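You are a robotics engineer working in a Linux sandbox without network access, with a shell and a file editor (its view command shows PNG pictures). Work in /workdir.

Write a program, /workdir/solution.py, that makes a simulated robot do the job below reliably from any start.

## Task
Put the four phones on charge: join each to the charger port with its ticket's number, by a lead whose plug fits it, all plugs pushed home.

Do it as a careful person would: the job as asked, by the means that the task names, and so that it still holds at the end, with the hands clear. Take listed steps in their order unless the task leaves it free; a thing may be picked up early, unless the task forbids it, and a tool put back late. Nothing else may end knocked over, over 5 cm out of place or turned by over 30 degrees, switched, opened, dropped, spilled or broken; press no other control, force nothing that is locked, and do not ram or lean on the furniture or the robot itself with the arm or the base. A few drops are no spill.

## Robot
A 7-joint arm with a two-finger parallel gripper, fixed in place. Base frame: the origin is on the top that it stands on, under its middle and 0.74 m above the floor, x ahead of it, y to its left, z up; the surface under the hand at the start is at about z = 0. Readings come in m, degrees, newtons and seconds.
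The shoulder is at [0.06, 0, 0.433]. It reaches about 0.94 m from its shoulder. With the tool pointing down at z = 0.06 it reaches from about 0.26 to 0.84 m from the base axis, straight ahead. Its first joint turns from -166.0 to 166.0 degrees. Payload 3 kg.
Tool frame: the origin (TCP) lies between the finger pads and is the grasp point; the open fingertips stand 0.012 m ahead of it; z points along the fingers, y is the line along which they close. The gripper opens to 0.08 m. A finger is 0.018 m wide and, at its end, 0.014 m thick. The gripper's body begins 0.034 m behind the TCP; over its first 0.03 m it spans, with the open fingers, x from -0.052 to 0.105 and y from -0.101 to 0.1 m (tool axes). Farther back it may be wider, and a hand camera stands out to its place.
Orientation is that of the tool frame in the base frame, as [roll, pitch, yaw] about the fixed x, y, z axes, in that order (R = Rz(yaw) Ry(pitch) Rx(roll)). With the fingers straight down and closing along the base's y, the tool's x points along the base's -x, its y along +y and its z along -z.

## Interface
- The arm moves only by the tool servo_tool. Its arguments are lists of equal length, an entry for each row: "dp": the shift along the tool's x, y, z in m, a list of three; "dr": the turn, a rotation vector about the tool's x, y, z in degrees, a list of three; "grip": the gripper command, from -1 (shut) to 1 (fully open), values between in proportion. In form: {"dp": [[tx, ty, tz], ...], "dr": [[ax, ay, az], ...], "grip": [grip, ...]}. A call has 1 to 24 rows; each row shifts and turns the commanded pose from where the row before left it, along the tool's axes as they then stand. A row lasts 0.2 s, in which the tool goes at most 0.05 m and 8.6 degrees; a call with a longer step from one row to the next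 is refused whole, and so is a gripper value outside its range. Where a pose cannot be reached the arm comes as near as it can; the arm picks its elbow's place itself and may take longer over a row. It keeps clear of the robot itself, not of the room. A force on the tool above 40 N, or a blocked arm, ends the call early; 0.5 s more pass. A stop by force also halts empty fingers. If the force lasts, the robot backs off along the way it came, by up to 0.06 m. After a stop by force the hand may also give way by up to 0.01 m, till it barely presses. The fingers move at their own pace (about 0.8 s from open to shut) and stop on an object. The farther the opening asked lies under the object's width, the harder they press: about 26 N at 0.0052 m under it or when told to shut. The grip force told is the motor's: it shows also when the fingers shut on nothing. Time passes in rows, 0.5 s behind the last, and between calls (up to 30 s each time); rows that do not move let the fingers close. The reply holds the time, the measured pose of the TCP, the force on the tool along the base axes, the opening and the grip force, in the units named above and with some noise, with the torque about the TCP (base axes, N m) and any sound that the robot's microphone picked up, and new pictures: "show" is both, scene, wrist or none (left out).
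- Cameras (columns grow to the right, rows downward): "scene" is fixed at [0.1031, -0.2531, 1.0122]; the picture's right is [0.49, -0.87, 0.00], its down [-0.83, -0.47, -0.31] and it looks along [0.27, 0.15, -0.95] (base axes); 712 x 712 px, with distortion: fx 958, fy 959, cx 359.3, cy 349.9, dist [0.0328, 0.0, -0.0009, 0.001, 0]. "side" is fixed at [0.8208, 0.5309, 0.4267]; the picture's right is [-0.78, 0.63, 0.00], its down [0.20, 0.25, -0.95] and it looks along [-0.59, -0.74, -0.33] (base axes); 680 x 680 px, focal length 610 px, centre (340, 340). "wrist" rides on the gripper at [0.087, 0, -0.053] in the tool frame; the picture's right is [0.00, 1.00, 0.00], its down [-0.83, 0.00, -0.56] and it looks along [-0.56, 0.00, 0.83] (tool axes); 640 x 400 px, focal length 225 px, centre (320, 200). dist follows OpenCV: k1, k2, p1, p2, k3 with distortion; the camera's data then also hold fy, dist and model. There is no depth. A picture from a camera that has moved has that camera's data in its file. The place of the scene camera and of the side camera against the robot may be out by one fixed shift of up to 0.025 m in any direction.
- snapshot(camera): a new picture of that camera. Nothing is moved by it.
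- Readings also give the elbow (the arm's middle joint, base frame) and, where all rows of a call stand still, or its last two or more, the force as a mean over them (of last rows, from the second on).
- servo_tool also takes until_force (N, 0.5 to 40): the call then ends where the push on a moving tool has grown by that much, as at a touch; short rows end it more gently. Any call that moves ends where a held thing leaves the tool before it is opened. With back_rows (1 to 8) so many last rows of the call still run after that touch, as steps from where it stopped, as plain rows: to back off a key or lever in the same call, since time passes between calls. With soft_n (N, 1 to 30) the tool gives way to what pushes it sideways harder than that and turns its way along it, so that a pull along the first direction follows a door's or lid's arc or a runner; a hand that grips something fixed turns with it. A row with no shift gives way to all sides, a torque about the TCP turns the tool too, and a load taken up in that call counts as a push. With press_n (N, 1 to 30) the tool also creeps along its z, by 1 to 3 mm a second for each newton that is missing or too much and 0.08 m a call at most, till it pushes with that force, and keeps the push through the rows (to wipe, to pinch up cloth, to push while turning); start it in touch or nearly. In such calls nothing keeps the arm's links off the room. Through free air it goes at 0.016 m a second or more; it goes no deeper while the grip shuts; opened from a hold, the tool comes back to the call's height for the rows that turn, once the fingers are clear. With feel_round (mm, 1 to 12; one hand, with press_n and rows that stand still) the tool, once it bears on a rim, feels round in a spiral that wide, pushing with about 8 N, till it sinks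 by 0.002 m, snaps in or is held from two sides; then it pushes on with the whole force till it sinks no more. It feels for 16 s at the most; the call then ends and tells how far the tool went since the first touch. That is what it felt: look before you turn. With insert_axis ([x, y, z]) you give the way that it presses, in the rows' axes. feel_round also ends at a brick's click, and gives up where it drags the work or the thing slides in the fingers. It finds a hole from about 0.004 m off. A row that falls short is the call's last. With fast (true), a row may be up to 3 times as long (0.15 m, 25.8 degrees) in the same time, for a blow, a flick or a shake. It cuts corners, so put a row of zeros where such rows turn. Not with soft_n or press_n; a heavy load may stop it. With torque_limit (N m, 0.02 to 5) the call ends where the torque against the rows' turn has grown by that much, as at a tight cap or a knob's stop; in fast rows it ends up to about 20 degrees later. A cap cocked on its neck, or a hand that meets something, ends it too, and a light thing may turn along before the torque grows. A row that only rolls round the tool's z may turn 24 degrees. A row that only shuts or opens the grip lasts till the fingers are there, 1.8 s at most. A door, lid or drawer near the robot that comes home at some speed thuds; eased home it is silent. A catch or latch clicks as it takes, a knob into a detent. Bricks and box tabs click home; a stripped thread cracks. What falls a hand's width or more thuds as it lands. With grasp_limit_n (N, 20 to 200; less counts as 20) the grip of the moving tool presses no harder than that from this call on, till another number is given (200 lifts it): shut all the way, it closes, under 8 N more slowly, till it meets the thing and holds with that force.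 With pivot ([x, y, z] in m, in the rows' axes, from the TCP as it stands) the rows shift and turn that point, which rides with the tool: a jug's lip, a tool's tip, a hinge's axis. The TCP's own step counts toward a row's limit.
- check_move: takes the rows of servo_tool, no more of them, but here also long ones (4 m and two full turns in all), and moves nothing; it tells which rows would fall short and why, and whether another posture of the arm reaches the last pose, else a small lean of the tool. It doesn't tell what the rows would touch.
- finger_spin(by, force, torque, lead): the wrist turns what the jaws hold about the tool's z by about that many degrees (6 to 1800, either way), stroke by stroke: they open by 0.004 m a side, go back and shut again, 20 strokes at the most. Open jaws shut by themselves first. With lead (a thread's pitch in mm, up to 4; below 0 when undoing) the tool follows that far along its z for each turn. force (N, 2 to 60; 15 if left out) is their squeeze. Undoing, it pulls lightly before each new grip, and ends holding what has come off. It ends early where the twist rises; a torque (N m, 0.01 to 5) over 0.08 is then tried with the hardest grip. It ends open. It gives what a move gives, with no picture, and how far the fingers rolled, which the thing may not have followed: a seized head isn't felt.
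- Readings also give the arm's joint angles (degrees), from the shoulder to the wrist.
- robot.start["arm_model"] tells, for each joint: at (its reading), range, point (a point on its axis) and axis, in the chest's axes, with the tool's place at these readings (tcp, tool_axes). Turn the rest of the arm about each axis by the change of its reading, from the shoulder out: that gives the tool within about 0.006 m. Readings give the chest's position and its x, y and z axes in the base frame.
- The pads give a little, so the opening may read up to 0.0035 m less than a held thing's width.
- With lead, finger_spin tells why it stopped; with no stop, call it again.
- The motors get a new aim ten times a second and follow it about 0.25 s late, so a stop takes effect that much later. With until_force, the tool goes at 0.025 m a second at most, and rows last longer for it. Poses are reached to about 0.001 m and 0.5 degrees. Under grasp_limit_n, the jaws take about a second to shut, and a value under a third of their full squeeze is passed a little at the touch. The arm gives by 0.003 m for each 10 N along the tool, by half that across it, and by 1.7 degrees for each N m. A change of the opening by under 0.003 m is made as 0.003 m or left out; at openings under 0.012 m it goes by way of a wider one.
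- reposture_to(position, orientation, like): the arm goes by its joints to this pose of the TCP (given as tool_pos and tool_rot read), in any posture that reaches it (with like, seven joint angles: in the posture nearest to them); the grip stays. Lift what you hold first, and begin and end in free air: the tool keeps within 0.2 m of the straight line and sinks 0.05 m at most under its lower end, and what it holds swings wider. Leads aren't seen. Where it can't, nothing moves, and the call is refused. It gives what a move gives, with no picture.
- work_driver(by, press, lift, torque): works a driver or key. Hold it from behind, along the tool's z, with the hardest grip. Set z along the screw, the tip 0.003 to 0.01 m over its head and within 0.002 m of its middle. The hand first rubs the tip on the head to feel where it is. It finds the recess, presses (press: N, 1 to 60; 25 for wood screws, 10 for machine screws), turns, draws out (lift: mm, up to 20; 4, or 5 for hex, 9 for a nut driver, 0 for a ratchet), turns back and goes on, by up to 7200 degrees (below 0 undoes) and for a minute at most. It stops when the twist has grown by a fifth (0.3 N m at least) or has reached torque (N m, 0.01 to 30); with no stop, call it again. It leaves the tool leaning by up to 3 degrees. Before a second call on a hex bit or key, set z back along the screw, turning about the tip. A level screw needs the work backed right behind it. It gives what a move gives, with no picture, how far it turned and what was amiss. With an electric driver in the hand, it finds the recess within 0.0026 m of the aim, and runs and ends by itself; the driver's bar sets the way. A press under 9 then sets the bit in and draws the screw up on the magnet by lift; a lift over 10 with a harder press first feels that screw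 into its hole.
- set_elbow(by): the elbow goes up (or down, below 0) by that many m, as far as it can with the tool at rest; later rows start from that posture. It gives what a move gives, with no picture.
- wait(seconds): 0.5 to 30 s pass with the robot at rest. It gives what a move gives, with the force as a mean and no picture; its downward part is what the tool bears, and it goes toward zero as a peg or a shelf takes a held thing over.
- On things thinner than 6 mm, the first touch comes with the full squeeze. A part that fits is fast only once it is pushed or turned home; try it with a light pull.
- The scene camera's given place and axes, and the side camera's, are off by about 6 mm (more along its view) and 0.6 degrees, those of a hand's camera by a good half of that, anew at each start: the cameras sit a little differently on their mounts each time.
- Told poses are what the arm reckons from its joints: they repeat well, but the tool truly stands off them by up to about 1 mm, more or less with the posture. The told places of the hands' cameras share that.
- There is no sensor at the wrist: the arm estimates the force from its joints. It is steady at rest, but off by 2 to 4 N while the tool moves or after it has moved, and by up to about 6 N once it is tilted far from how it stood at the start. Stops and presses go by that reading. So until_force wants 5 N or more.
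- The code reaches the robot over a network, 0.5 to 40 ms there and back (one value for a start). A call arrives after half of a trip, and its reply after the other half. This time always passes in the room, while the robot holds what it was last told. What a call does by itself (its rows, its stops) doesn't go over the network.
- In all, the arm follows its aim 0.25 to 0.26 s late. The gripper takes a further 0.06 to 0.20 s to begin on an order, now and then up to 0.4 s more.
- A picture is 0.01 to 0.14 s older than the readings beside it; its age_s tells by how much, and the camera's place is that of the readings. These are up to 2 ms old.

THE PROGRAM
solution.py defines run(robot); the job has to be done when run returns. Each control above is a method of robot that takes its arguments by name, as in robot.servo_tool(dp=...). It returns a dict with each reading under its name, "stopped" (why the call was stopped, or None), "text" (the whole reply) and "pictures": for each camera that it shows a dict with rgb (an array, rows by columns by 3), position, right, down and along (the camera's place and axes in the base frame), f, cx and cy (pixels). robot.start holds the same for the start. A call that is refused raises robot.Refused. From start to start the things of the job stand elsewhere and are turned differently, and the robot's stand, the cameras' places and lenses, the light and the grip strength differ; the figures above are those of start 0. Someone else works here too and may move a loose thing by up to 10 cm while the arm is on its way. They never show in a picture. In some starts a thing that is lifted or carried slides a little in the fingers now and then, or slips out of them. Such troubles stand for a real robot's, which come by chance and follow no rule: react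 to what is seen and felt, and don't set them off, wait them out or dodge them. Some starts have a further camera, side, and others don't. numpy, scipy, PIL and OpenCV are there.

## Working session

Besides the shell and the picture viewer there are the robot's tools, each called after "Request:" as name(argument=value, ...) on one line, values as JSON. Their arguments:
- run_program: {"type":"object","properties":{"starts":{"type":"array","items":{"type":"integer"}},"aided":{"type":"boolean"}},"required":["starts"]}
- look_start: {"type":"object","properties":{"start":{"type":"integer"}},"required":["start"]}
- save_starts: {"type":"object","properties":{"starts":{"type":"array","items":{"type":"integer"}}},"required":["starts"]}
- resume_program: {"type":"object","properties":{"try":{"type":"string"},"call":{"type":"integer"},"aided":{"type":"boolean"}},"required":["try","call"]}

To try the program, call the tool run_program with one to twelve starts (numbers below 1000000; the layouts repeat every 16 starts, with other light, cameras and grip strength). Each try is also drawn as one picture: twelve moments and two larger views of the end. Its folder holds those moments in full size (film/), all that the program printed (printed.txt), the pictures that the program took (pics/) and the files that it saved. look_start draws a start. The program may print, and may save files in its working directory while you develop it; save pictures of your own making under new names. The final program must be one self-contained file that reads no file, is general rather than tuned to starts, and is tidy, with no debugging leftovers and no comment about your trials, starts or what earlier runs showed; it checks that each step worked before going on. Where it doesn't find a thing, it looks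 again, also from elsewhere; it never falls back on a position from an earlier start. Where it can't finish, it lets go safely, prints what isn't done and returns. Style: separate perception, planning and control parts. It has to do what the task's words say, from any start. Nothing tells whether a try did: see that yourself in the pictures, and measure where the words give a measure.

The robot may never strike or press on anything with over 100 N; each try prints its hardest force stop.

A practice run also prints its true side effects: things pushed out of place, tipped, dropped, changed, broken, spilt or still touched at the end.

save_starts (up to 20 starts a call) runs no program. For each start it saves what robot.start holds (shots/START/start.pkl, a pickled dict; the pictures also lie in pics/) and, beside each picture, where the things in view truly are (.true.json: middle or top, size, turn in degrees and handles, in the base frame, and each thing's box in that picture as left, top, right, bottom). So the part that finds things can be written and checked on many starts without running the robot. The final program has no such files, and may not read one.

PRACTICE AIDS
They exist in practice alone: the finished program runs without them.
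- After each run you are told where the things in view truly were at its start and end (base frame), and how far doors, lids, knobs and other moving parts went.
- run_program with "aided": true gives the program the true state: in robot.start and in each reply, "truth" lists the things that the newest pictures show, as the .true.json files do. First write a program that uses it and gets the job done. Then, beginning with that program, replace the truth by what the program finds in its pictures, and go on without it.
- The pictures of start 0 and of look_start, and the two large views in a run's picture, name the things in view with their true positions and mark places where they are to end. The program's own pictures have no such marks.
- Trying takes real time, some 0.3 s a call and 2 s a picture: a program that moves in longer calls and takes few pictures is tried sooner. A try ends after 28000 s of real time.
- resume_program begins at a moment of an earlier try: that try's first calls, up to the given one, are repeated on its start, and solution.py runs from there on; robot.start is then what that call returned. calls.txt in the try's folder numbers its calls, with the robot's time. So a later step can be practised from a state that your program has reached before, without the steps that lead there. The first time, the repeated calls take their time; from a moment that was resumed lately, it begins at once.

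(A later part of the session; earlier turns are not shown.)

```bash
cd /workdir && cat src/h_job.py
```

```text
# ======================================================================================
# The job
# ======================================================================================

class GiveUp(Exception):
    """The job can't go on."""


TRAVEL_HEIGHT = 0.105
# Offsets (aside, up) at which the tip feels for a socket; the first is on the face beside it.
SEARCH = np.array([(3.4, 0), (0, 0), (-1.2, -0.4), (1.2, -0.4), (0, -1.6), (0, 1.4), (-2.2, 0), (2.2, 0), (0, 2.8), (0, -3)]) / 1000


class Job:
    def __init__(self, robot):
        self.robot, self.arm = robot, Arm(robot)
        self.rack = self.hue = self.ground = None
        self.phones, self.ends = [], []

    @property
    def taken(self):
        return [end.sits_in for end in self.ends if end.sits_in]

    # ---- Getting about and looking

    def route(self, goal):
        """Up, across and down to the goal."""
        here = self.arm.pose
        return [pose.shifted(Z * (TRAVEL_HEIGHT - pose.p[2])) for pose in (here, goal)
                if pose.p[2] < TRAVEL_HEIGHT - 0.005] + [goal]

    def travel(self, *options):
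        """Goes to the first of the poses that can be reached; tells whether there was one."""
        for goal in options:
            if self.arm.can_reach(*self.route(goal)) and self.arm.move(*self.route(goal), rest=1):
                return True
        return False

    def look_from(self, at, yaw=0.0, lean=34.0):
        """A picture from a place in the rack frame, or from as near to it as the arm gets."""
        self.arm.gap = FULL_OPENING
        pose = self.rack * camera_pose(at, yaw - 90.0, lean)
        inward = unit((0.5, 0.0, 0.3) - pose.p)
        self.travel(*(pose.shifted(inward * back) for back in (0.0, 0.03, 0.06, 0.1, 0.16)))
        return self.arm.look()

    def look_at_mat(self, x, y, height):
        mat = MatView(self.look_from((x, y, height)), self.hue)
        self.ground.update(mat)
        return mat

    def plugs_in(self, mat):
        under = self.rack.inverse()(mat.view.pose.p)
        plugs = find_plugs(mat, self.rack, under[:2], (0.95 * under[2], 0.7 * under[2]))
        seats = [socket.seat(self.rack)(-X * BODY_LENGTH / 2) for socket in self.taken]
        shadows = [mat.view.on_level(mat.view.project(seat), 0.004) for seat in seats]
        return [plug for plug in plugs if all(np.linalg.norm(plug.middle - shadow) > 0.014 for shadow in shadows)]

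    # ---- Taking stock

    def find_rack(self):
        pictures = self.robot.start["pictures"]
        views = (View(pictures[name]) for name in ("wrist", "scene", "side") if name in pictures)
        for view in itertools.chain(views, self.wide_views()):
            rack = spot_rack(view)
            if rack is not None:
                self.rack = rack
                rack = spot_rack(self.look_from((0.0, -0.02, 0.26)))
            if rack is not None:
                self.rack = rack
                return
        raise GiveUp("the charger was not found")

    def wide_views(self):
        for azimuth in (0, 35, -35, 70, -70):
            if self.travel(camera_pose(turn(Z, azimuth) @ (0.42, 0.0, 0.45), azimuth + 180.0, 34.0)):
                yield self.arm.look()
                yield View(self.robot.snapshot(camera="scene")["pictures"]["scene"])

    def read_rack(self):
        """Measures the rack and the camera's mount, and returns the phones' sockets and their ports."""
        views, sides = [self.arm.look()], {}
        for shift in (0.0, 0.025, -0.02):
            views.append(self.look_from((0.1 + shift, -0.04, 0.2 + shift), -60.0, 25.0))
            views.append(self.look_from((-0.04 - shift, -0.04, 0.2 + shift), 30.0, 25.0))
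            for side in (-1, 1):
                sides[side] = self.socket_view(side * 0.157, shift)
                views.append(sides[side])
            self.rack, self.arm.mount, count, error = fit_rack(views, self.rack)
            numbers = match_tickets(views, self.rack)
            sockets = [read_socket(sides[np.sign(x)], self.rack, x) for x, _ in CRADLES]
            if count >= 14 and error < 0.2 and numbers is not None and all(sockets):
                phones = [Socket(f"the phone with ticket {number + 1}", kind, np.array([x, 0.0, SOCKET_Z]))
                          for number, (kind, x) in zip(numbers, sockets)]
                return phones, [Socket(f"port {number + 1}", WIDE, np.array([PORT_X[number], 0.0, PORT_Z]))
                                for number in numbers]
        raise GiveUp("the tickets or the sockets could not be read")

    def socket_view(self, x, shift=0.0):
        return self.look_from((np.clip(x, -0.11, 0.14), 0.1 + shift, 0.17 + abs(shift)), 0.0, 52.0)

    def roll_for(self, socket):
        """The least roll of the hand with which it gets to a socket."""
        seat = socket.seat(self.rack).shifted(-X * 0.002)
        if any(self.can_serve(socket, lean) for lean in (8, 20, 32)):
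            return 0.0
        away = -np.sign(self.rack.R[0, 0])
        for roll in (22, 28, 32, 35, 38):
            if self.arm.can_reach(*self.route(seat * tail_grip(away * roll))):
                return away * roll
        return away * 38

    def can_serve(self, socket, lean):
        """Whether the hand, holding a plug by its body at this lean, can push it into the socket."""
        hand = socket.seat(self.rack) * Pose(np.array([-0.011, 0.0, 0.01]), hand_axes(0.0, lean))
        return self.arm.can_reach(*self.route(hand.shifted(-X * 0.002)))

    def find_leads(self):
        views = [self.look_from((x, 0.1, 0.26)) for x in (0.17, -0.1)]
        self.hue, self.ground = mat_hue(views, self.rack), Ground(self.rack)
        mats, plugs, ends = [MatView(view, self.hue) for view in views], [], None
        further = (self.look_at_mat(x, y, 0.22) for y in (0.07, 0.19) for x in (-0.17, 0.04, 0.25))
        for count, mat in enumerate(itertools.chain(mats, further)):
            self.ground.update(mat)
            plugs += self.plugs_in(mat)
            ends = sort_into_leads(plugs, [phone.kind for phone in self.phones])
            if count and ends and all(end.seen and end.other.seen for end in ends):
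                break
        if not ends:
            raise GiveUp("a fitting lead was not found for every phone")
        return ends

    def find(self, end):
        """A fresh close view of a loose plug: the view and the plug, or two Nones."""
        places = [(x, y, 0.26) for y in (0.09, 0.2) for x in (-0.13, 0.04, 0.2)]
        if end.seen:
            last = self.rack.inverse()(end.seen.middle)
            places.sort(key=lambda place: np.hypot(place[0] - last[0], place[1] - last[1]))
            places.insert(0, (last[0], last[1] + 0.01, 0.2))
        for _ in range(9):
            if not places:
                break
            x, y, height = places.pop(0)
            mat = self.look_at_mat(x, y, height)
            plugs = self.plugs_in(mat)
            for other in self.ends:
                options = [plug for plug in plugs if other.matches(plug) and self.owner(plug) is other]
                other.seen = max(options, key=lambda plug: plug.quality, default=other.seen)
            if any(plug is end.seen for plug in plugs):
                found = self.rack.inverse()(end.seen.middle)
                if height < 0.21 and np.hypot(found[0] - x, found[1] - y) < 0.06:
                    return mat, end.seen
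                places.insert(0, (found[0], found[1] + 0.01, 0.2))
        return None, None

    def owner(self, plug):
        """The end whose kind and colour this plug has."""
        return min((end for end in self.ends if end.kind is plug.kind),
                   key=lambda end: np.linalg.norm(end.colour - plug.colour))

    # ---- Taking up and laying down

    def touch_mat(self, hand):
        """Lowers the hand from above this pose till the fingertips touch; gives the height of the touch over it."""
        self.arm.move(hand.shifted(Z * 0.011), step=0.02)
        self.arm.push(-Z * 0.018, 6.0, step=0.0018)
        return self.arm.pose.p[2] - hand.p[2]

    def take(self, grip, width, clearance):
        """Closes the fingers just over the mat; gives how far over it if they hold something that wide, else None."""
        self.arm.gap = grip.opening
        if not self.arm.move(*self.route(grip.hand.shifted(Z * 0.03))):
            return None
        level = self.touch_mat(grip.hand)
        self.arm.shift(Z * clearance)
        if level < 0.0045:
            self.arm.set_fingers(0.0)
            if width[0] < self.arm.opening < width[1]:
                return self.arm.pose.p[2] - grip.hand.p[2] - level
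        self.let_go(grip.opening)
        return None

    def first_in_reach(self, grips):
        return next((grip for grip in grips if self.arm.can_reach(*self.route(grip.hand))), None)

    def let_go(self, opening, way=Z):
        self.arm.set_fingers(opening)
        self.arm.shift(way * 0.025, step=0.015)

    def holds(self, width):
        return abs(self.arm.opening - width) < 0.002

    def pick(self, end, grip):
        """Takes a plug off the mat; gives its pose in the tool frame, or None."""
        clearance = self.take(grip, (end.kind.width - 0.0022, end.kind.width + 0.0008), TOUCH_GAP)
        if clearance is None:
            return None
        hand = self.arm.pose
        self.arm.move(hand.shifted(Z * 0.01), hand.shifted(Z * 0.04 - unit(hand.R[:, 0] * (1, 1, 0)) * 0.015), step=0.012)
        return grip.held.shifted(-hand.R.T @ Z * clearance)

    def lay_down(self, end):
        """Lays the plug in the fingers on a clear part of the mat, pointing at the rack."""
        anchor = self.rack(end.other.sits_in.place) if end.other.sits_in else None
        spot = self.ground.free_spot(self.arm.pose.p * (1, 1, 0), anchor)
        hand = hand_on_mat(spot, heading_of(-self.rack.R[:, 1]), 12.0)
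        height = max(self.arm.pose.p[2], 0.07)
        self.arm.move(self.arm.pose.shifted(Z * (height - self.arm.pose.p[2])),
                      hand.shifted(Z * (height - hand.p[2]) - self.rack.R[:, 1] * 0.015), step=0.025)
        self.touch_mat(hand.shifted(Z * 0.003))
        self.let_go(end.kind.width + 0.01)
        end.seen = Plug(end.kind, self.rack * level_pose(self.rack.inverse()(spot), -90.0))

    def tow(self, end, plug):
        """Draws a plug that can't be taken as it lies (or, with None, isn't in sight) to a better place by its cord."""
        start = plug or (Plug(end.other.kind, end.other.sits_in.seat(self.rack)) if end.other.sits_in
                         else self.find(end.other)[1])
        if start is None:
            return
        anchor = self.rack(end.other.sits_in.place) if end.other.sits_in else None
        for behind, aside, height in ((0.07, 0.0, 0.2), (0.16, 0.0, 0.24), (0.2, 0.07, 0.3), (0.2, -0.07, 0.3)):
            x, y, _ = self.rack.inverse()(start.pose((-behind, aside, 0.0)))
            mat = self.look_at_mat(x, y + 0.02, height)
            cord = trace_cord(mat, start)
            cord = cord if plug else cord[:15:-1]
            grips = cord_grips(mat, cord, np.arange(1, len(cord) - 1), self.rack, self.taken)
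            if grip := self.first_in_reach(grips[:25]):
                break
        else:
            return
        along = grip.along
        chain = np.vstack([plug.middle * (1, 1, 0) + Z * 0.002, cord[:along + 1]]) if plug else cord[:along + 1]
        slack = (CORD_LENGTH - along * CORD_STEP if plug else (len(cord) + 16 - along) * CORD_STEP) - 0.05
        if self.take(grip, (0.0012, 0.0075), 0.0004) is None:
            return
        raised = self.arm.pose.shifted(Z * 0.025)
        for spot in self.ground.tows(chain, anchor, slack)[:12]:
            swing = wrap(heading_of(chain[-1] - spot) - heading_of(chain[0] - chain[-1])) if along < 12 else 0.0
            if plug and along < 12:
                swing = wrap(heading_of(-self.rack.R[:, 1]) - heading_of(chain[0] - chain[-1]))
            hand = Pose(np.array([spot[0], spot[1], grip.hand.p[2]]), turn(Z, swing) @ raised.R)
            middle = Pose((raised.p + hand.p + Z * 0.025) / 2, raised.R)
            if (has_room(hand, 0.02, self.rack, self.taken) and abs(wrist_turn(hand)) < 155
                    and self.arm.can_reach(raised, middle, hand.shifted(Z * 0.025), hand)):
                self.arm.move(raised, middle, hand.shifted(Z * 0.025), step=0.015)
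                if end.seen:
                    towed = unit(chain[-1] - spot) * min(along * CORD_STEP + 0.02, np.linalg.norm(chain[0] - spot))
                    end.seen = Plug(end.kind, level_pose(spot + towed, heading_of(towed)))
                break
        self.arm.move(Pose(self.arm.pose.p * (1, 1, 0) + Z * (grip.hand.p[2] + 0.006), self.arm.pose.R), step=0.01)
        self.let_go(0.016)

    # ---- Plugging

    def carry(self, held, socket):
        """Brings the plug in the fingers to a place in front of a socket; tells whether it got there."""
        gate = socket.seat(self.rack).nudged([-0.05, 0, 0, 0, 0, 0]) * held.inverse()
        here = self.arm.pose
        low = min(hand(HAND_POINTS)[:, 2].min() - hand.p[2] for hand in (here, gate))
        height = max(0.062, 0.055 - low)
        out = self.rack.R[:, 1] * max(0.07 - self.rack.inverse()(here.p)[1], 0.0)
        for aside, rise in ((0.0, 0.0), (0.07, 0.0), (0.07, 0.05)):
            up, over = (hand.shifted(Z * (height + rise - hand.p[2])) for hand in (here, gate))
            path = [up, up.shifted(out + X * aside), over.shifted(self.rack.R[:, 1] * 0.01), over]
            if self.arm.can_reach(*path, gate):
                return self.arm.move(*path, step=0.025, swing=6.0, rest=1)
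        return False

    def measure_held(self, end, held):
        self.arm.look()
        return held

    def plug_in(self, end, held, socket):
        """Feels for the socket and pushes the plug home; tells whether it is."""
        arm, seat, width = self.arm, socket.seat(self.rack), self.arm.opening
        inward, tip = seat.R[:, 0], end.kind.tip_length

        def depth():
            return ((arm.pose * held).p - seat.p) @ inward + tip

        def ready(aside=0.0, up=0.0):
            return seat.nudged([-tip - 0.004, aside, up, 0, 0, 0]) * held.inverse()

        face = np.inf
        arm.move(ready().shifted(Z * (arm.pose.p[2] - ready().p[2]) - inward * 0.006), ready().shifted(-inward * 0.006), step=0.015)
        for offset in SEARCH:
            if not arm.line_up(ready(*offset), inward) or not self.holds(width):
                break
            arm.push(inward * (tip + 0.012), 6.0, step=0.0015)
            face, snapped = min(face, depth()), arm.heard("snap")
            for force in (18.0, 24.0, 24.0):
                if depth() - face > 0.0009:
                    arm.push(inward * (tip + face - depth() + 0.015), force)
                    snapped = snapped or arm.heard("snap")
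                    if snapped and depth() - face > tip - 0.0003:
                        break
            if snapped:
                socket.place[0] = self.rack.inverse()((arm.pose * held).p)[0]
                return True
            arm.shift(-inward * (depth() + 0.005), step=0.006)
        arm.shift(-inward * 0.025, step=0.01)
        return False

    def deliver(self, end, held, socket):
        """Carries the plug in the fingers to a socket and plugs it in, or else lays it down again."""
        width = self.arm.opening
        if self.carry(held, socket) and self.holds(width):
            held = self.measure_held(end, held)
            if held and self.plug_in(end, held, socket):
                end.sits_in = socket
                self.let_go(max(width, 0.009) + 0.005, unit(-self.arm.pose.R[:, 2] + self.rack.R[:, 1] * 0.05))
                return
        if self.arm.opening > 0.002:
            self.lay_down(end)
        else:
            end.seen = Plug(end.kind, level_pose(self.arm.pose.p * (1, 1, 0), 0.0))

    def draw_out(self, end):
        """Takes a plug out of the helper socket by its strain relief, with the hand rolled; gives its pose in the tool frame."""
        socket = end.sits_in
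        seat, grip = socket.seat(self.rack), tail_grip(end.socket.roll)
        hand = seat * grip
        self.arm.gap = 0.02
        if not self.travel(hand.shifted(-hand.R[:, 2] * 0.025)):
            return None
        self.arm.line_up(hand, hand.R[:, 2])
        self.arm.set_fingers(0.0)
        if not 0.003 < self.arm.opening < 0.0065:
            self.let_go(0.02, -hand.R[:, 2])
            return None
        held = self.arm.pose.inverse() * seat
        self.arm.move(hand.shifted(-seat.R[:, 0] * 0.03), step=0.004)
        end.sits_in = None
        return held

    def advance(self, end):
        """Does the next thing that brings a plug nearer to its socket."""
        if end.sits_in:
            held = self.draw_out(end)
            if held:
                self.deliver(end, held, end.socket)
            return
        socket = helper_for(end.socket, self.phones) if end.socket.roll else end.socket
        mat, plug = self.find(end)
        grips = plug_grips(mat, plug, self.rack, self.taken) if plug else []
        leans = {lean for lean in {grip.lean for grip in grips} if self.can_serve(socket, lean)}
        grip = self.first_in_reach([grip for grip in grips if grip.lean in leans][:10])
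        if grip is None:
            self.tow(end, plug)
            return
        held = self.pick(end, grip)
        if held:
            self.deliver(end, held, socket)

    def do(self):
        self.find_rack()
        self.phones, ports = self.read_rack()
        leads = self.find_leads()
        for phone in self.phones:
            phone.roll = self.roll_for(phone)
        self.ends = share_out(leads, self.phones, ports, self.rack)
        while todo := [end for end in self.ends if end.sits_in is not end.socket and end.turns < 5]:
            todo[0].turns += 1
            self.advance(todo[0])

    def stand_clear(self):
        self.arm.set_fingers(max(self.arm.gap, 0.022))
        self.arm.move(self.arm.pose.shifted(Z * max(0.2 - self.arm.pose.p[2], 0.01)))


def run(robot):
    job = Job(robot)
    try:
        job.do()
    except (GiveUp, robot.Refused) as reason:
        print(f"Stopped: {reason}.")
    job.stand_clear()
    undone = [end.socket.name for end in job.ends if end.sits_in is not end.socket]
    if undone or not job.ends:
        print("Not done: no plug is home in " + (", ".join(undone) or "any socket") + ".")
    else:
        print("All four phones are joined to their ports.")
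```

```bash
cd /workdir && cat src/d_plugs.py src/e_plan.py
```

```text
# ======================================================================================
# Perception: plugs and cords
# ======================================================================================

def mat_hue(views, rack):
    """log(blue / red) of the mat under this light, as the hand camera sees it."""
    grid = rack(plane_grid(np.array([0.0, 0.13, 0.0]), X, Y, (0.25, 0.1), 0.004))
    colours = np.concatenate([view.sample(grid)[view.shows(grid)] for view in views])
    return float(np.median(np.log((colours[:, 2] + 3) / (colours[:, 0] + 3))))


class MatView:
    """A view of the blue mat: its colours over the mat's, and how far a lead covers each pixel."""

    def __init__(self, view, hue):
        self.view = view
        rgb = cv2.GaussianBlur(view.rgb, (0, 0), 0.5) + 3
        smooth = cv2.GaussianBlur(rgb, (0, 0), 1.0)
        likeness = np.clip((np.log(smooth[..., 2] / smooth[..., 0]) - hue + 0.27) / 0.12, 0, 1)
        sunk = smooth[..., 1] < 0.7 * cv2.morphologyEx(smooth[..., 1], cv2.MORPH_CLOSE, np.ones((13, 13)))
        weight = cv2.erode((likeness * view.open_ground * ~sunk).astype(np.float32), np.ones((3, 3))) + 1e-6
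        layers = np.dstack([rgb * weight[..., None], weight])
        total = sum(share * cv2.GaussianBlur(layers, (0, 0), sigma) for sigma, share in ((3.5, 1.0), (14, 0.08)))
        self.tint = rgb / (total[..., :3] / total[..., 3:])
        cover = 1 - (self.tint[..., 2] - 0.67 * self.tint[..., 0]) / 0.33
        self.cover = cover / np.maximum(cv2.dilate(cover, np.ones((5, 5))), 1.0)


def colour_of(tint):
    """Lightness and hue, scaled so that sightings of one lead lie within about SAME_COLOUR."""
    return np.stack([np.sqrt(tint[..., 1]) / 0.1, np.arcsinh(10 * np.log(tint[..., 2] / tint[..., 1])) / 0.25], -1)


SAME_COLOUR = 2.6


@dataclass
class Plug:
    """A plug as seen: quality is the share of the picture around it that its outline explains."""
    kind: Kind
    pose: Pose
    colour: np.ndarray = None
    quality: float = 0.0

    @property
    def middle(self):
        return self.pose(-X * BODY_LENGTH / 2)


def plug_outline(kind, x, y, slope_x=0.0, slope_y=0.0):
    """How far rays pass outside the tip and outside the rest; they cross the plug's level at x, y."""
    def part(rear, front, width, thickness):
        rounded = np.where(width > thickness, 0.4 * thickness, thickness)
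        seen = width + rounded * (np.sqrt(1 + slope_y ** 2) - 1) + (thickness - rounded) * np.abs(slope_y)
        side = np.abs(y) - seen / 2
        end = np.maximum(rear - x, x - front) - 0.4 * thickness * np.abs(slope_x)
        return np.maximum(side, end)

    relief = np.interp(x, (-TAIL_LENGTH - 0.002, -TAIL_LENGTH, -BODY_LENGTH), (CORD_WIDTH, 0.0045, 0.006))
    rest = np.minimum(part(-BODY_LENGTH, 0.0, kind.width, kind.thickness), part(-1.0, -0.01, relief, relief))
    return part(-0.005, kind.tip_length, kind.tip_width, kind.tip_thickness), rest


def fit_plug(mat, kind, guess, spread, front=0.019):
    """The plug's pose that fits its outline best; spread tells how far it may be from the guess.

    Only what lies behind front (plug frame) is looked at.
    """
    view = mat.view
    box = view.project(guess([(x, y, 0) for x in (-0.038, 0.019) for y in (-0.015, 0.015)]))
    low, high = np.floor(box.min(0)).astype(int), np.ceil(box.max(0)).astype(int)
    pixels = np.stack(np.meshgrid(np.arange(max(low[0], 0), min(high[0], view.rgb.shape[1])),
                                  np.arange(max(low[1], 0), min(high[1], view.rgb.shape[0]))), -1).reshape(-1, 2)
    pixel_size = np.linalg.norm(guess.p - view.pose.p) / view.focal[0]

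    def crossing(pose):
        ray, eye = rays @ pose.R, pose.inverse()(view.pose.p)
        slope = ray[:, :2] / np.minimum(ray[:, 2:], -0.2)
        return (*(eye[:2] - slope * eye[2]).T, *slope.T)

    rays = view.rays(pixels)
    x, y = crossing(guess)[:2]
    keep = (x > -0.038) & (x < front) & (np.abs(y) < 0.015) & (view.open_ground[pixels[:, 1], pixels[:, 0]] > 0)
    if keep.sum() * pixel_size ** 2 < 0.0003:
        return Plug(kind, guess)
    (columns, rows), rays = pixels[keep].T, rays[keep]
    cover = mat.cover[rows, columns]
    spread = np.array(spread, float) * np.repeat([1.0, np.pi / 180], 3)
    free = np.diag(spread)[:, spread > 0]

    def misfit(values, blur):
        tip, rest = (expit(-1.7 * d / blur) for d in plug_outline(kind, *crossing(guess.nudged(free @ values[3:]))))
        ground, tip_cover, rest_cover = values[:3] + (0.0, 0.9, 0.9)
        model = ground + (rest_cover - ground) * rest + (tip_cover - ground) * np.maximum(tip - rest, 0)
        return np.concatenate([(model - cover) / 0.2, values[:3] * (10, 10, 1), values[3:] * 3])

    values = np.zeros(3 + free.shape[1])
    for blur in (max(0.0015, pixel_size), 0.9 * pixel_size):
        result = least_squares(misfit, values, loss="soft_l1", args=(blur,), max_nfev=15, ftol=1e-4)
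        values = result.x
    pose = guess.nudged(free @ values[3:])
    errors = np.minimum(np.abs(result.fun[:len(cover)]) * 0.2, 1.0)
    blank = np.minimum(np.abs(cover - np.median(cover)), 1.0)
    top = pose(plane_grid(np.array([-0.009, 0.0, 0.003]), X, Y, (0.006, 0.001), 0.001))
    colour = colour_of(np.median(view.sample(top, mat.tint).reshape(-1, 3), 0))
    return Plug(kind, pose, colour, 1 - (errors ** 2).sum() / (blank ** 2).sum())


LYING = (0.004, 0.004, 0.0, 0.0, 0.0, 12.0)


def plug_templates(step):
    """For each kind and heading, weights that answer to a plug whose body lies in their middle."""
    offsets = plane_grid(np.zeros(3), X, Y, (0.03, 0.03), step)
    for kind, heading in itertools.product(KINDS, range(0, 360, 10)):
        x, y, _ = np.moveaxis(offsets @ turn(Z, heading) - X * BODY_LENGTH / 2, -1, 0)
        gap = np.where(x > -0.04, np.minimum(*plug_outline(kind, x, y)), 1.0)
        zones = (((gap < 0) & (x > 0), 0.15), ((gap < 0) & (x <= -BODY_LENGTH), 0.1),
                 ((gap < 0) & (x <= 0) & (x > -BODY_LENGTH) & (np.abs(y) > 0.002), 0.75),
                 ((gap > 0.002) & (gap < 0.006) & (x > -0.028), -1.0))
        yield heading, sum(zone * share / zone.sum() for zone, share in zones).astype(np.float32)


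def is_whole(mat, plug):
    """Whether all of the plug is in sight and its body is as broad as it should be."""
    corners = plug.pose([(x, y, 0) for x in (-TAIL_LENGTH, plug.kind.tip_length) for y in (-0.004, 0.004)])
    along = np.linspace(-0.019, -0.003, 5)
    flanks = plug.pose([[(x, side * (plug.kind.width / 2 - 0.0011), 0) for x in along] for side in (-1, 1)])
    filled = mat.view.sample(flanks, mat.cover)
    return mat.view.shows(corners).all() and filled.mean(1).min() > 0.52 and filled.mean(0).min() > 0.45


def find_plugs(mat, rack, middle, half):
    """The loose plugs in a part of the mat (rack frame)."""
    grid = plane_grid(np.array([middle[0], middle[1], 0.004]), X, Y, half, 0.001)
    seen = mat.view.shows(rack(grid))
    cover = np.where(seen, np.clip(mat.view.sample(rack(grid), mat.cover), 0, 1), 0.3).astype(np.float32)
    best, headings = np.zeros_like(cover), np.zeros_like(cover)
    for heading, template in plug_templates(0.001):
        score = cv2.filter2D(cover, -1, template) * seen
        headings[score > best] = heading
        best = np.maximum(best, score)
    plugs = []
    for row, column in np.argwhere((best > 0.4) & (best == ndimage.maximum_filter(best, 15))):
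        middle = rack * level_pose(grid[row, column], headings[row, column])
        for kinds, flips in (((FLAT,), (0,)), (KINDS, (0, 180)), (KINDS, (0,))):
            fits = [fit_plug(mat, kind, middle * level_pose(np.zeros(3), flip) * level_pose(X * BODY_LENGTH / 2, 0),
                             LYING) for kind in kinds for flip in flips]
            plug = max(fits, key=lambda fit: fit.quality)
            middle = Pose(plug.middle, plug.pose.R)
        if plug.quality > 0.7 and is_whole(mat, plug):
            plugs.append(plug)
    return distinct(plugs)


def distinct(plugs):
    """Of several sightings at one place, the best."""
    kept = []
    for plug in sorted(plugs, key=lambda plug: -plug.quality):
        if all(np.linalg.norm(plug.middle - other.middle) > 0.009 for other in kept):
            kept.append(plug)
    return kept


def trace_cord(mat, plug, length=0.36):
    """Points on the mat along the cord behind a plug, as far as it can be followed."""
    view, step = mat.view, CORD_STEP
    points = list(view.on_level(view.project(plug.pose([(-TAIL_LENGTH + step, 0, 0), (-TAIL_LENGTH, 0, 0)])), 0.002))
    bends = np.radians(np.arange(-24, 25, 3))[:, None] + np.radians([-14, -7, 0, 7, 14])[:, None, None] * np.arange(4)
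    colour = colour_of(np.median(view.sample(plug.pose(-np.linspace(0.026, 0.04, 8)[:, None] * X), mat.tint), 0))
    doubt = 0
    while len(points) * step < length and doubt < 5:
        angles = np.radians(heading_of(points[-1] - points[-2])) + bends.reshape(-1, 4)
        ahead = np.stack([np.cos(angles), np.sin(angles), 0 * angles], -1)
        arcs = points[-1] + np.cumsum(ahead * step, 1)
        middle, left, right = (np.clip(view.sample(arcs + np.cross(Z, ahead) * side, mat.cover), 0, 1)
                               for side in (0.0, 0.0042, -0.0042))
        alike = np.exp(-np.sum((colour_of(view.sample(arcs, mat.tint)) - colour) ** 2, -1) / SAME_COLOUR ** 2)
        ridge = (middle - (left + right) / 3) * (0.05 + 0.95 * alike) * view.shows(arcs)
        best = np.argmax(ridge @ (1.5, 1.0, 0.8, 0.6) - 0.5 * np.abs(bends.reshape(-1, 4)).mean(1))
        doubt = doubt + 1 if ridge[best, 0] < 0.18 else 0
        points.append(arcs[best, 0])
    return np.array(points[:len(points) - doubt])


# ======================================================================================
# Planning: which plug goes where, and in which order
# ======================================================================================

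@dataclass(eq=False)
class Socket:
    """A charger port or a phone's socket. roll is what the hand needs to get there past the robot's plate."""
    name: str
    kind: Kind
    place: np.ndarray
    roll: float = 0.0

    def seat(self, rack):
        """The pose of a plug that is home in it."""
        return rack * level_pose(self.place, -90.0)


@dataclass(eq=False)
class End:
    """One plug of a lead: where it was last seen, where it belongs and where it sits."""
    colour: np.ndarray
    kind: Kind
    seen: Plug = None
    other: "End" = None
    socket: Socket = None
    sits_in: Socket = None
    turns: int = 0

    def matches(self, plug):
        return plug.kind is self.kind and np.linalg.norm(plug.colour - self.colour) < SAME_COLOUR


def sort_into_leads(plugs, kinds):
    """The phone ends of the leads, one for each of the kinds, from sightings; None if a lead is missing."""
    groups = []
    for plug in sorted(distinct(plugs), key=lambda plug: -plug.quality):
        group = min(groups, key=lambda group: np.linalg.norm(group[0].colour - plug.colour), default=None)
        if group is None or np.linalg.norm(group[0].colour - plug.colour) > SAME_COLOUR:
            groups.append([plug])
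        elif len(group) == 1 and (group[0].kind is WIDE) != (plug.kind is WIDE):
            group.append(plug)
    groups = sorted(groups, key=lambda group: -sum(plug.quality for plug in group))[:len(kinds)]
    if len(groups) < len(kinds):
        return None
    ends = []
    clash = [[any(plug.kind not in (WIDE, kind) for plug in group) for kind in kinds] for group in groups]
    for row, column in zip(*linear_sum_assignment(clash)):
        if clash[row][column]:
            return None
        colour = np.mean([plug.colour for plug in groups[row]], 0)
        small, wide = (End(colour, kind, next((plug for plug in groups[row] if plug.kind is kind), None))
                       for kind in (kinds[column], WIDE))
        small.other, wide.other = wide, small
        ends.append(small)
    return ends


def helper_for(phone, phones):
    """A socket of the same kind, in easy reach, that can hold a plug while the hand takes a new grip."""
    return next((other for other in phones if other.kind is phone.kind and other.roll == 0), None)


def share_out(ends, phones, ports, rack):
    """Gives each lead a phone that it fits and that phone's port, and returns all plugs in working order."""
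    def way(end, *sockets):
        stops = [(end.seen or end.other.seen).middle] + [rack(socket.place) for socket in sockets if socket]
        return np.linalg.norm(np.diff(stops, axis=0), axis=1).sum()

    cost = np.array([[way(end, phone.roll and helper_for(phone, phones), phone) ** 2 + way(end.other, port) ** 2
                      + 100 * (end.kind is not phone.kind) for phone, port in zip(phones, ports)] for end in ends])
    for row, column in zip(*linear_sum_assignment(cost)):
        ends[row].socket, ends[row].other.socket = phones[column], ports[column]
    # A rolled hand sweeps low past the neighbouring sockets, so those plugs go first.
    rolled = sorted((end for end in ends if end.socket.roll), key=lambda end: rack(end.socket.place)[0])
    plain = sorted((end for end in ends if not end.socket.roll), key=lambda end: way(end, end.socket))
    return rolled + [end.other for end in rolled] + [each for end in plain for each in (end.other, end)]


# ======================================================================================
# Planning: room for the hand, grips, and places on the mat
# ======================================================================================

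def box_points(low, high, spacing=0.017):
    axes = [np.linspace(a, b, max(2, int(np.ceil((b - a) / spacing)) + 1)) for a, b in zip(low, high)]
    return np.array(list(itertools.product(*axes)))


HAND_POINTS = np.vstack([box_points((-0.018, -0.101, -0.09), (0.018, 0.101, -0.034)),
                         box_points((-0.052, -0.02, -0.07), (-0.02, 0.02, -0.034)),
                         box_points((0.07, -0.016, -0.07), (0.105, 0.016, -0.038))])
ROBOT_PLATE = ((-0.3, -0.13, 0.06), (0.14, 0.21, 0.1))
RACK_BOXES = (((-0.245, -0.16, 0.0), (0.245, 0.008, 0.028)), ((-0.24, -0.15, 0.0), (0.24, 0.0, 0.043)),
              ((-0.07, -0.085, 0.0), (0.07, 0.0, 0.065)))
TOUCH_GAP = 0.001


def gap_to(points, box):
    return np.linalg.norm(np.maximum(np.maximum(box[0] - points, points - box[1]), 0), axis=1).min()


def has_room(hand, opening, rack, taken):
    """Whether the hand stands clear of the robot's plate, the mat, the rack and the plugs in it."""
    body = hand(HAND_POINTS)
    finger = np.vstack([FINGER, box_points((-0.009, 0, -0.009), (0.009, 0.014, 0.012), 0.007)]) + Y * opening / 2
    points = rack.inverse()(np.vstack([body, hand(finger), hand(finger * (1, -1, 1))]))
    plugs = [(socket.place - (0.008, 0.0, 0.012), socket.place + (0.008, 0.045, 0.005)) for socket in taken]
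    return (gap_to(body, ROBOT_PLATE) > 0.007 and body[:, 2].min() > 0.011
            and all(gap_to(points, box) > 0.003 for box in (*RACK_BOXES, *plugs)))


def fingertip_drop(lean):
    return 0.012 * np.cos(np.radians(lean)) + 0.009 * abs(np.sin(np.radians(lean)))


def hand_on_mat(point, heading, lean):
    """The hand over a point, with its fingertips just on the mat."""
    return Pose(np.array([point[0], point[1], fingertip_drop(lean)]), hand_axes(heading, lean))


@dataclass
class Grip:
    """A way to take hold of something on the mat; held is the thing's pose in the tool frame."""
    hand: Pose
    opening: float
    lean: float
    cost: float
    held: Pose = None
    along: int = 0


def finger_clutter(mat, point, heading, skew, width, opening):
    """The share of the ground under the two fingers on which some other cord or plug lies."""
    ahead, aside = np.meshgrid(np.arange(-0.011, 0.0111, 0.001), np.arange(0.0, opening / 2 + 0.0155, 0.001))
    shares = []
    for side in (-1, 1):
        offsets = np.stack([ahead, side * aside, 0 * ahead], -1)
        offsets = offsets[np.abs(offsets @ turn(Z, -skew)[:, 1]) > width / 2 + 0.002]
        points = level_pose([point[0], point[1], 0.003], heading)(offsets)
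        shares.append(np.mean(np.where(mat.view.shows(points), mat.view.sample(points, mat.cover) > 0.6, 0.2)))
    return max(shares)


def plug_grips(mat, plug, rack, taken):
    """Grips on a lying plug's body, with the camera toward its tip; the best first."""
    kind, grips = plug.kind, []
    for lean, skew in itertools.product((8, 20, 32), (0, -14, 14, -28, 28)):
        back = 0.012 * np.sin(np.radians(lean)) + 0.009 * np.cos(np.radians(lean)) + 0.003
        point, heading = plug.pose(-X * back), heading_of(plug.pose.R[:, 0]) + skew
        opening = kind.width + 0.007 + BODY_LENGTH * abs(np.sin(np.radians(skew)))
        hand = hand_on_mat(point, heading, lean)
        clutter = finger_clutter(mat, point, heading, skew, kind.width, opening)
        if clutter < 0.05 and abs(wrist_turn(hand)) < 160 and has_room(hand, opening, rack, taken):
            lying = level_pose([point[0], point[1], kind.thickness / 2], heading) * level_pose(X * back, 0.0)
            grips.append(Grip(hand, opening, lean, lean / 20 + abs(skew) / 14 + 30 * clutter, hand.inverse() * lying))
    return sorted(grips, key=lambda grip: grip.cost)


def cord_grips(mat, cord, usable, rack, taken):
    """Pinches of a traced cord at its usable points; the best first."""
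    grips = []
    for along in usable[::2]:
        run = heading_of(cord[max(along - 2, 0)] - cord[min(along + 2, len(cord) - 1)])
        for skew in (0, -22, 22, -42, 42):
            opening = 0.013 + 0.02 * abs(np.tan(np.radians(skew)))
            clutter = finger_clutter(mat, cord[along], run + skew, skew, 0.0055, opening)
            for flip, lean in itertools.product((0, 180), (6, 25, -12)) if clutter < 0.05 else ():
                hand = hand_on_mat(cord[along], run + skew + flip, lean)
                if abs(wrist_turn(hand)) < 155 and has_room(hand, opening, rack, taken):
                    cost = along / 10 + abs(skew) / 22 + abs(lean - 6) / 20 + flip / 180 + 30 * clutter
                    grips.append(Grip(hand, opening, lean, cost, along=along))
    return sorted(grips, key=lambda grip: grip.cost)


def tail_grip(roll):
    """The rolled hand's pose, in a plug's frame, for holding it by its round strain relief."""
    axes = hand_axes(0.0, 10.0, roll)
    return Pose(-X * (TAIL_LENGTH - 0.0015) - axes[:, 2] * 0.0065, axes)


class Ground:
    """What lies where on the mat in front of the rack, as last seen."""

    def __init__(self, rack):
        self.rack = rack
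        self.grid = plane_grid(np.array([0.02, 0.14, 0.002]), X, Y, (0.4, 0.2), 0.002)
        self.covered = np.full(self.grid.shape[:2], 0.3)

    def update(self, mat):
        points = self.rack(self.grid)
        seen = mat.view.shows(points)
        self.covered[seen] = mat.view.sample(points, mat.cover)[seen] > 0.6

    def spots(self):
        """Places where a plug could be laid and taken up again, and how crowded each is."""
        crowding = ndimage.gaussian_filter(self.covered, 9)[::8, ::8]
        grid = self.grid[::8, ::8]
        good = (grid[..., 1] > 0.075) & (grid[..., 1] < 0.25) & (grid[..., 0] < 0.32) & (self.rack(grid)[..., 0] > 0.31)
        return self.rack(grid[good]), crowding[good]

    def free_spot(self, near, anchor=None):
        """A clear place close to near, and within the cord's length of anchor."""
        spots, crowding = self.spots()
        cost = 6 * crowding + np.linalg.norm(spots - near, axis=1)
        if anchor is not None:
            cost += np.linalg.norm(spots - anchor, axis=1) > CORD_LENGTH - 0.11
        return spots[np.argmin(cost)]

    def tows(self, chain, anchor, slack):
        """Places to draw the chain's last point to, so that its first comes to lie well; the best first.

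        The last point must stay within slack of anchor.
        """
        spots, crowding = self.spots()
        ways = np.linalg.norm(spots - chain[-1], axis=1)
        keep = (ways > 0.04) & (ways < 0.26) & (True if anchor is None else np.linalg.norm(spots - anchor, axis=1) < slack)
        goals, chains = spots[keep], np.repeat(chain[None], keep.sum(), 0)
        links = np.linalg.norm(np.diff(chain, axis=0), axis=1)
        for share in np.linspace(0, 1, 30):
            chains[:, -1] = chain[-1] + (goals - chain[-1]) * share
            for k in range(len(chain) - 2, -1, -1):
                link = chains[:, k] - chains[:, k + 1]
                length = np.linalg.norm(link, axis=1, keepdims=True) + 1e-9
                chains[:, k] = chains[:, k + 1] + link * np.minimum(links[k] / length, 1)
        gaps = np.linalg.norm(chains[:, :1] - spots, axis=2)
        cost = 6 * crowding[gaps.argmin(1)] + 3 * crowding[keep] + 8 * gaps.min(1) + ways[keep]
        return goals[np.argsort(cost)]
```

```bash
cd /workdir && cat t14.py devlog.py dev.py ed.py build.py sm.py ins.py vw.py
```

```text
from t8 import *
def held_roll(view,kind,pose):
    grid=plane_grid(np.array([kind.tip_length/2,0,.001]),Y,X,(kind.tip_width/2-.001,kind.tip_length/2+.007),.0003)
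    shade=np.log(view.rgb+15);rolls=np.arange(-45,45.1,.5)
    sharp=[np.sum(np.diff(view.sample(pose.nudged([0,0,0,np.radians(r),0,0])(grid),shade).mean(1),axis=0)**2) for r in rolls]
    return rolls[np.argmax(sharp)]
if __name__=='__main__':
  ims=[]
  for f in sys.argv[1:]:
    for i,v,st,T in helds(f):
        k=KN[st['kind']];held=Pose(*st['held']);P=v.tool*held
        x=min((x for x in T if 'plug' in x['name']),key=lambda x:np.linalg.norm(np.array(x['centre'])-P.p))
        r=held_roll(v,k,P) if k is not ROUND else 0
        g=plane_grid(np.array([-.007,0,0]),-Y,-X,(.01,.028),.0002)
        im=v.sample(P.nudged([0,0,0,np.radians(r),0,0])(g))[...,::-1];im=np.clip(255*(im/np.percentile(im,98))**.7,0,255).astype(np.uint8).copy()
        cv2.putText(im,'r%.1f t%d h%d'%(r,x['tilt'],round(1000*np.diff(x['foot_top_z'])[0])),(1,275),0,.38,(0,0,255),1)
        for xx in (0,-.022,k.tip_length): im[int((.021-xx)/.0002),:8]=(0,0,255)
        ims.append(im)
  mont(ims,'dbg/a.png',cols=14)
import pickle as _pickle
class Logged:
    def __init__(s,robot):
        s.r=robot;s.start=robot.start;s.Refused=robot.Refused;s.log=[('start','',robot.start)];s.tag='';s.txt=[];s.npic=0;s.n=0
    def pr(s,*a): s.txt.append(' '.join(map(str,a)))
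    def __getattr__(s,name):
        f=getattr(s.r,name)
        def call(**k):
            l=f(**k);s.n+=1
            if name=='check_move':
                s.lastcheck=l['text'];return l
            s.log.append((name,s.tag,l))
            if 'tool_pos' in l and name!='snapshot':
                s.pr(s.n,s.tag,'t',l['time'],l['tool_pos'],l['tool_rot'],'F',l['wrist_force'],'w',l['gripper_width'],l.get('heard') or '',(l['stopped'] or '')[:70])
            else: s.pr(s.n,s.tag,name)
            return l
        return call
    def truth(s,name):
        for _,_,l in s.log[::-1]:
            for t in l.get('truth') or []:
                if t['name']==name: return t
    def save(s):
        _pickle.dump(s.log,open('log.pkl','wb'));open('log.txt','w').write('\n'.join(s.txt)+'\n')
_run=run
def _fmt(a):
    if isinstance(a,End): return f'End({a.kind.name},{np.round(a.colour.astype(float)).astype(int).tolist()})'
    if isinstance(a,Socket): return a.name.replace('the phone with ticket','phone')
    if isinstance(a,Plug): return f'Plug({a.kind.name},{np.round(a.middle,4).tolist()},{heading_of(a.pose.R[:,0]):.0f},q{a.quality:.2f})'
    if isinstance(a,Pose): return f'P{np.round(a.p*1000,1).tolist()}'
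    if isinstance(a,Grip): return f'Grip(lean {a.lean},h{heading_of(np.cross(Z,a.hand.R[:,1])):.0f},along {a.along},cost {a.cost:.1f})'
    if isinstance(a,(list,tuple)): return '['+','.join(_fmt(x) for x in a[:8])+']'
    if isinstance(a,(float,np.floating)): return f'{a:.4f}'
    if isinstance(a,MatView): return 'mat'
    return str(a)[:60]
def run(robot):
    r=Logged(robot);state=[]
    def wrapm(name):
        f=getattr(Job,name)
        def g(self,*a):
            old=r.tag;r.tag=name
            if name in('advance','tow','lay_down'): r.pr('>>',name,_fmt(a),'call',r.n,'t',self.arm.reading['time'])
            if name in ('measure_held','plug_in'): r.log.append(('state',name,dict(kind=a[0].kind.name,held=(a[1].p,a[1].R),hue=self.hue,mount=self.arm.mount,rack=(self.rack.p,self.rack.R),seat=a[2].place.copy() if len(a)>2 else None)))
            if name=='advance': r.log.append(('state',name,dict(hue=self.hue,mount=self.arm.mount,rack=(self.rack.p,self.rack.R))))
            out=f(self,*a);r.tag=old
            if name not in('advance','tow','lay_down','carry') or out is False: r.pr('<<',name,_fmt(a) if name in('measure_held','roll_for','take') else '','=',_fmt(out))
            return out
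        setattr(Job,name,g)
    for n in 'find_rack read_rack find_leads roll_for find touch_mat take lay_down tow carry measure_held plug_in draw_out advance'.split(): wrapm(n)
    try: _run(r)
    finally:
        for _,_,l in r.log:
            for c,p in list((l.get('pictures') or {}).items()):
                if c!='wrist': del l['pictures'][c]
        r.save()
def sub(f,a,b,n=1):
    f=f if '/' in f or f.endswith('.py') else 'src/'+{'a':'a_geometry','b':'b_camera','c':'c_rack','d':'d_plugs','e':'e_plan','g':'g_arm','h':'h_job'}[f]+'.py'
    s=open(f).read();assert a in s,(f,a);assert n==0 or s.count(a)==1,('many',a);open(f,'w').write(s.replace(a,b))
def cut(f,a,b,new):
    f='src/'+{'a':'a_geometry','b':'b_camera','c':'c_rack','d':'d_plugs','e':'e_plan','g':'g_arm','h':'h_job'}[f]+'.py'
    s=open(f).read();i=s.index(a);j=s.index(b,i) if b else len(s);open(f,'w').write(s[:i]+new+s[j:])
import sys,glob
src=''.join(open(f).read() for f in sorted(glob.glob('/workdir/src/*.py')))
src=src.rstrip('\n')+'\n'
open('/workdir/core.py','w').write(src)
for f in sys.argv[1:]: src+='\n\n'+open(f).read()
open('/workdir/solution.py','w').write(src)
import sys,re
for f in sys.argv[1:]:
    print('==',f);line=''
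    for l in open(f'runs/{f}/log.txt'):
        l=l.strip()
        if l.startswith('>> advance'):
            print(line);m=re.match(r'>> advance \[End\((\w+),(.*)\)\] call (\d+) t (.*)',l);line=f'{m[3]} t{float(m[4]):.0f} {m[1]}{m[2]}:'
        elif l.startswith('>>'): line+=' '+l.split()[1].upper()
        elif l.startswith('<< find '): line+=' '+(re.sub(r'.*Plug\(\w+,\[(.*), [\d.]+\],(.*)\)\]',r'(\1 \2)',l) if 'Plug' in l else 'NOTFOUND')
        elif l.startswith('<< take'): line+=' '+re.sub(r'<< take \[Grip\(lean (.*),cost.*= (.*)',r'take[\1]=\2',l)
        elif l.startswith('<< plug_in'): line+=' in='+l.split()[-1]
        elif l.startswith('<< draw_out'): line+=' out'+('=None' if 'None' in l else '')
        elif l.startswith('<< carry'): line+=' carry=False'
        elif l.startswith('<< roll_for') and '0.0000' not in l.split()[-1][:6]: line+=' '+l[3:]
        elif 'passed its limit' in l or 'blocked' in l: line+=' !!FORCE(%s %s)'%tuple(l.split()[:2])
        elif 'left the' in l or 'slid' in l: line+=' !!SLIP(%s)'%l.split()[0]
    print(line)
from t4 import *
import pickle
def tries(folder):
    L=pickle.load(open(f'runs/{folder}/log.pkl','rb'));st=None;out=[]
    for i,(c,t,l) in enumerate(L):
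        if c=='state' and t=='plug_in':
            st=l;k=KN[st['kind']];held=Pose(*st['held']);rack=Pose(*st['rack']);seat=rack*level_pose(st['seat'],-90);cur=[];out.append((i,k,st['seat'],held,cur));first=True
        elif t=='plug_in' and 'tool_pos' in l:
            P=seat.inverse()*tool_of(l)*held;tip=P(X*k.tip_length)*1000
            x=min((x for x in l.get('truth') or [] if 'plug' in x['name']),key=lambda x:np.linalg.norm(np.array(x['centre'])-tool_of(l).p),default=None)
            if first and x: cur.append('[tilt %d h%d dz%.1f]'%(x['tilt'],round(1000*np.diff(x['foot_top_z'])[0]),1000*(np.mean(x['foot_top_z'])-(tool_of(l)*held)(-X*.012)[2])));first=False
            if l['stopped'] or l.get('heard'):
                cur.append('%.1f(%.1f,%.1f)%s'%(*tip,'S' if 'snap' in str(l.get('heard')) else ''))
    return out
if __name__=='__main__':
  for f in sys.argv[1:]:
    for i,k,s,held,cur in tries(f): print(i,k.name,'X%.0f'%(s[0]*1000),' '.join(cur[:9]+(['..%d..'%(len(cur)-10),cur[-1]] if len(cur)>10 else cur[9:])))
from t8 import *
def entries(folder):
    L=pickle.load(open(f'runs/{folder}/log.pkl','rb'));last=None;st=None;T={};out=[]
    for i,(c,t,l) in enumerate(L):
        if 'tool_pos' in l: last=l
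        if c=='state' and 'hue' in l: st=l
        for x in l.get('truth') or []: T[x['name']]=x
        if c=='snapshot' and 'wrist' in l['pictures']:
            v=View(l['pictures']['wrist'],tool_of(last),last['gripper_width'],st['mount'] if st else None)
            v.st=st;v.tag=t;v.t=last['time'];v.truth=dict(T);out.append(v)
    return out
def bgr(v,g=.8): 
    im=(255*(np.clip(v.rgb[...,::-1],0,255)/255)**g).astype(np.uint8).copy();cv2.putText(im,f'{v.tag} t{v.t}',(4,14),0,.5,(0,255,255),1);return im
if __name__=='__main__':
    t0,t1=map(float,sys.argv[2:4]);E=[v for v in entries(sys.argv[1]) if t0<=v.t<=t1]
    print([(v.tag,v.t) for v in E]);n=int(sys.argv[4]) if len(sys.argv)>4 else 4
    mont([bgr(v) for v in E[:n]],'dbg/a.png',cols=2)
```

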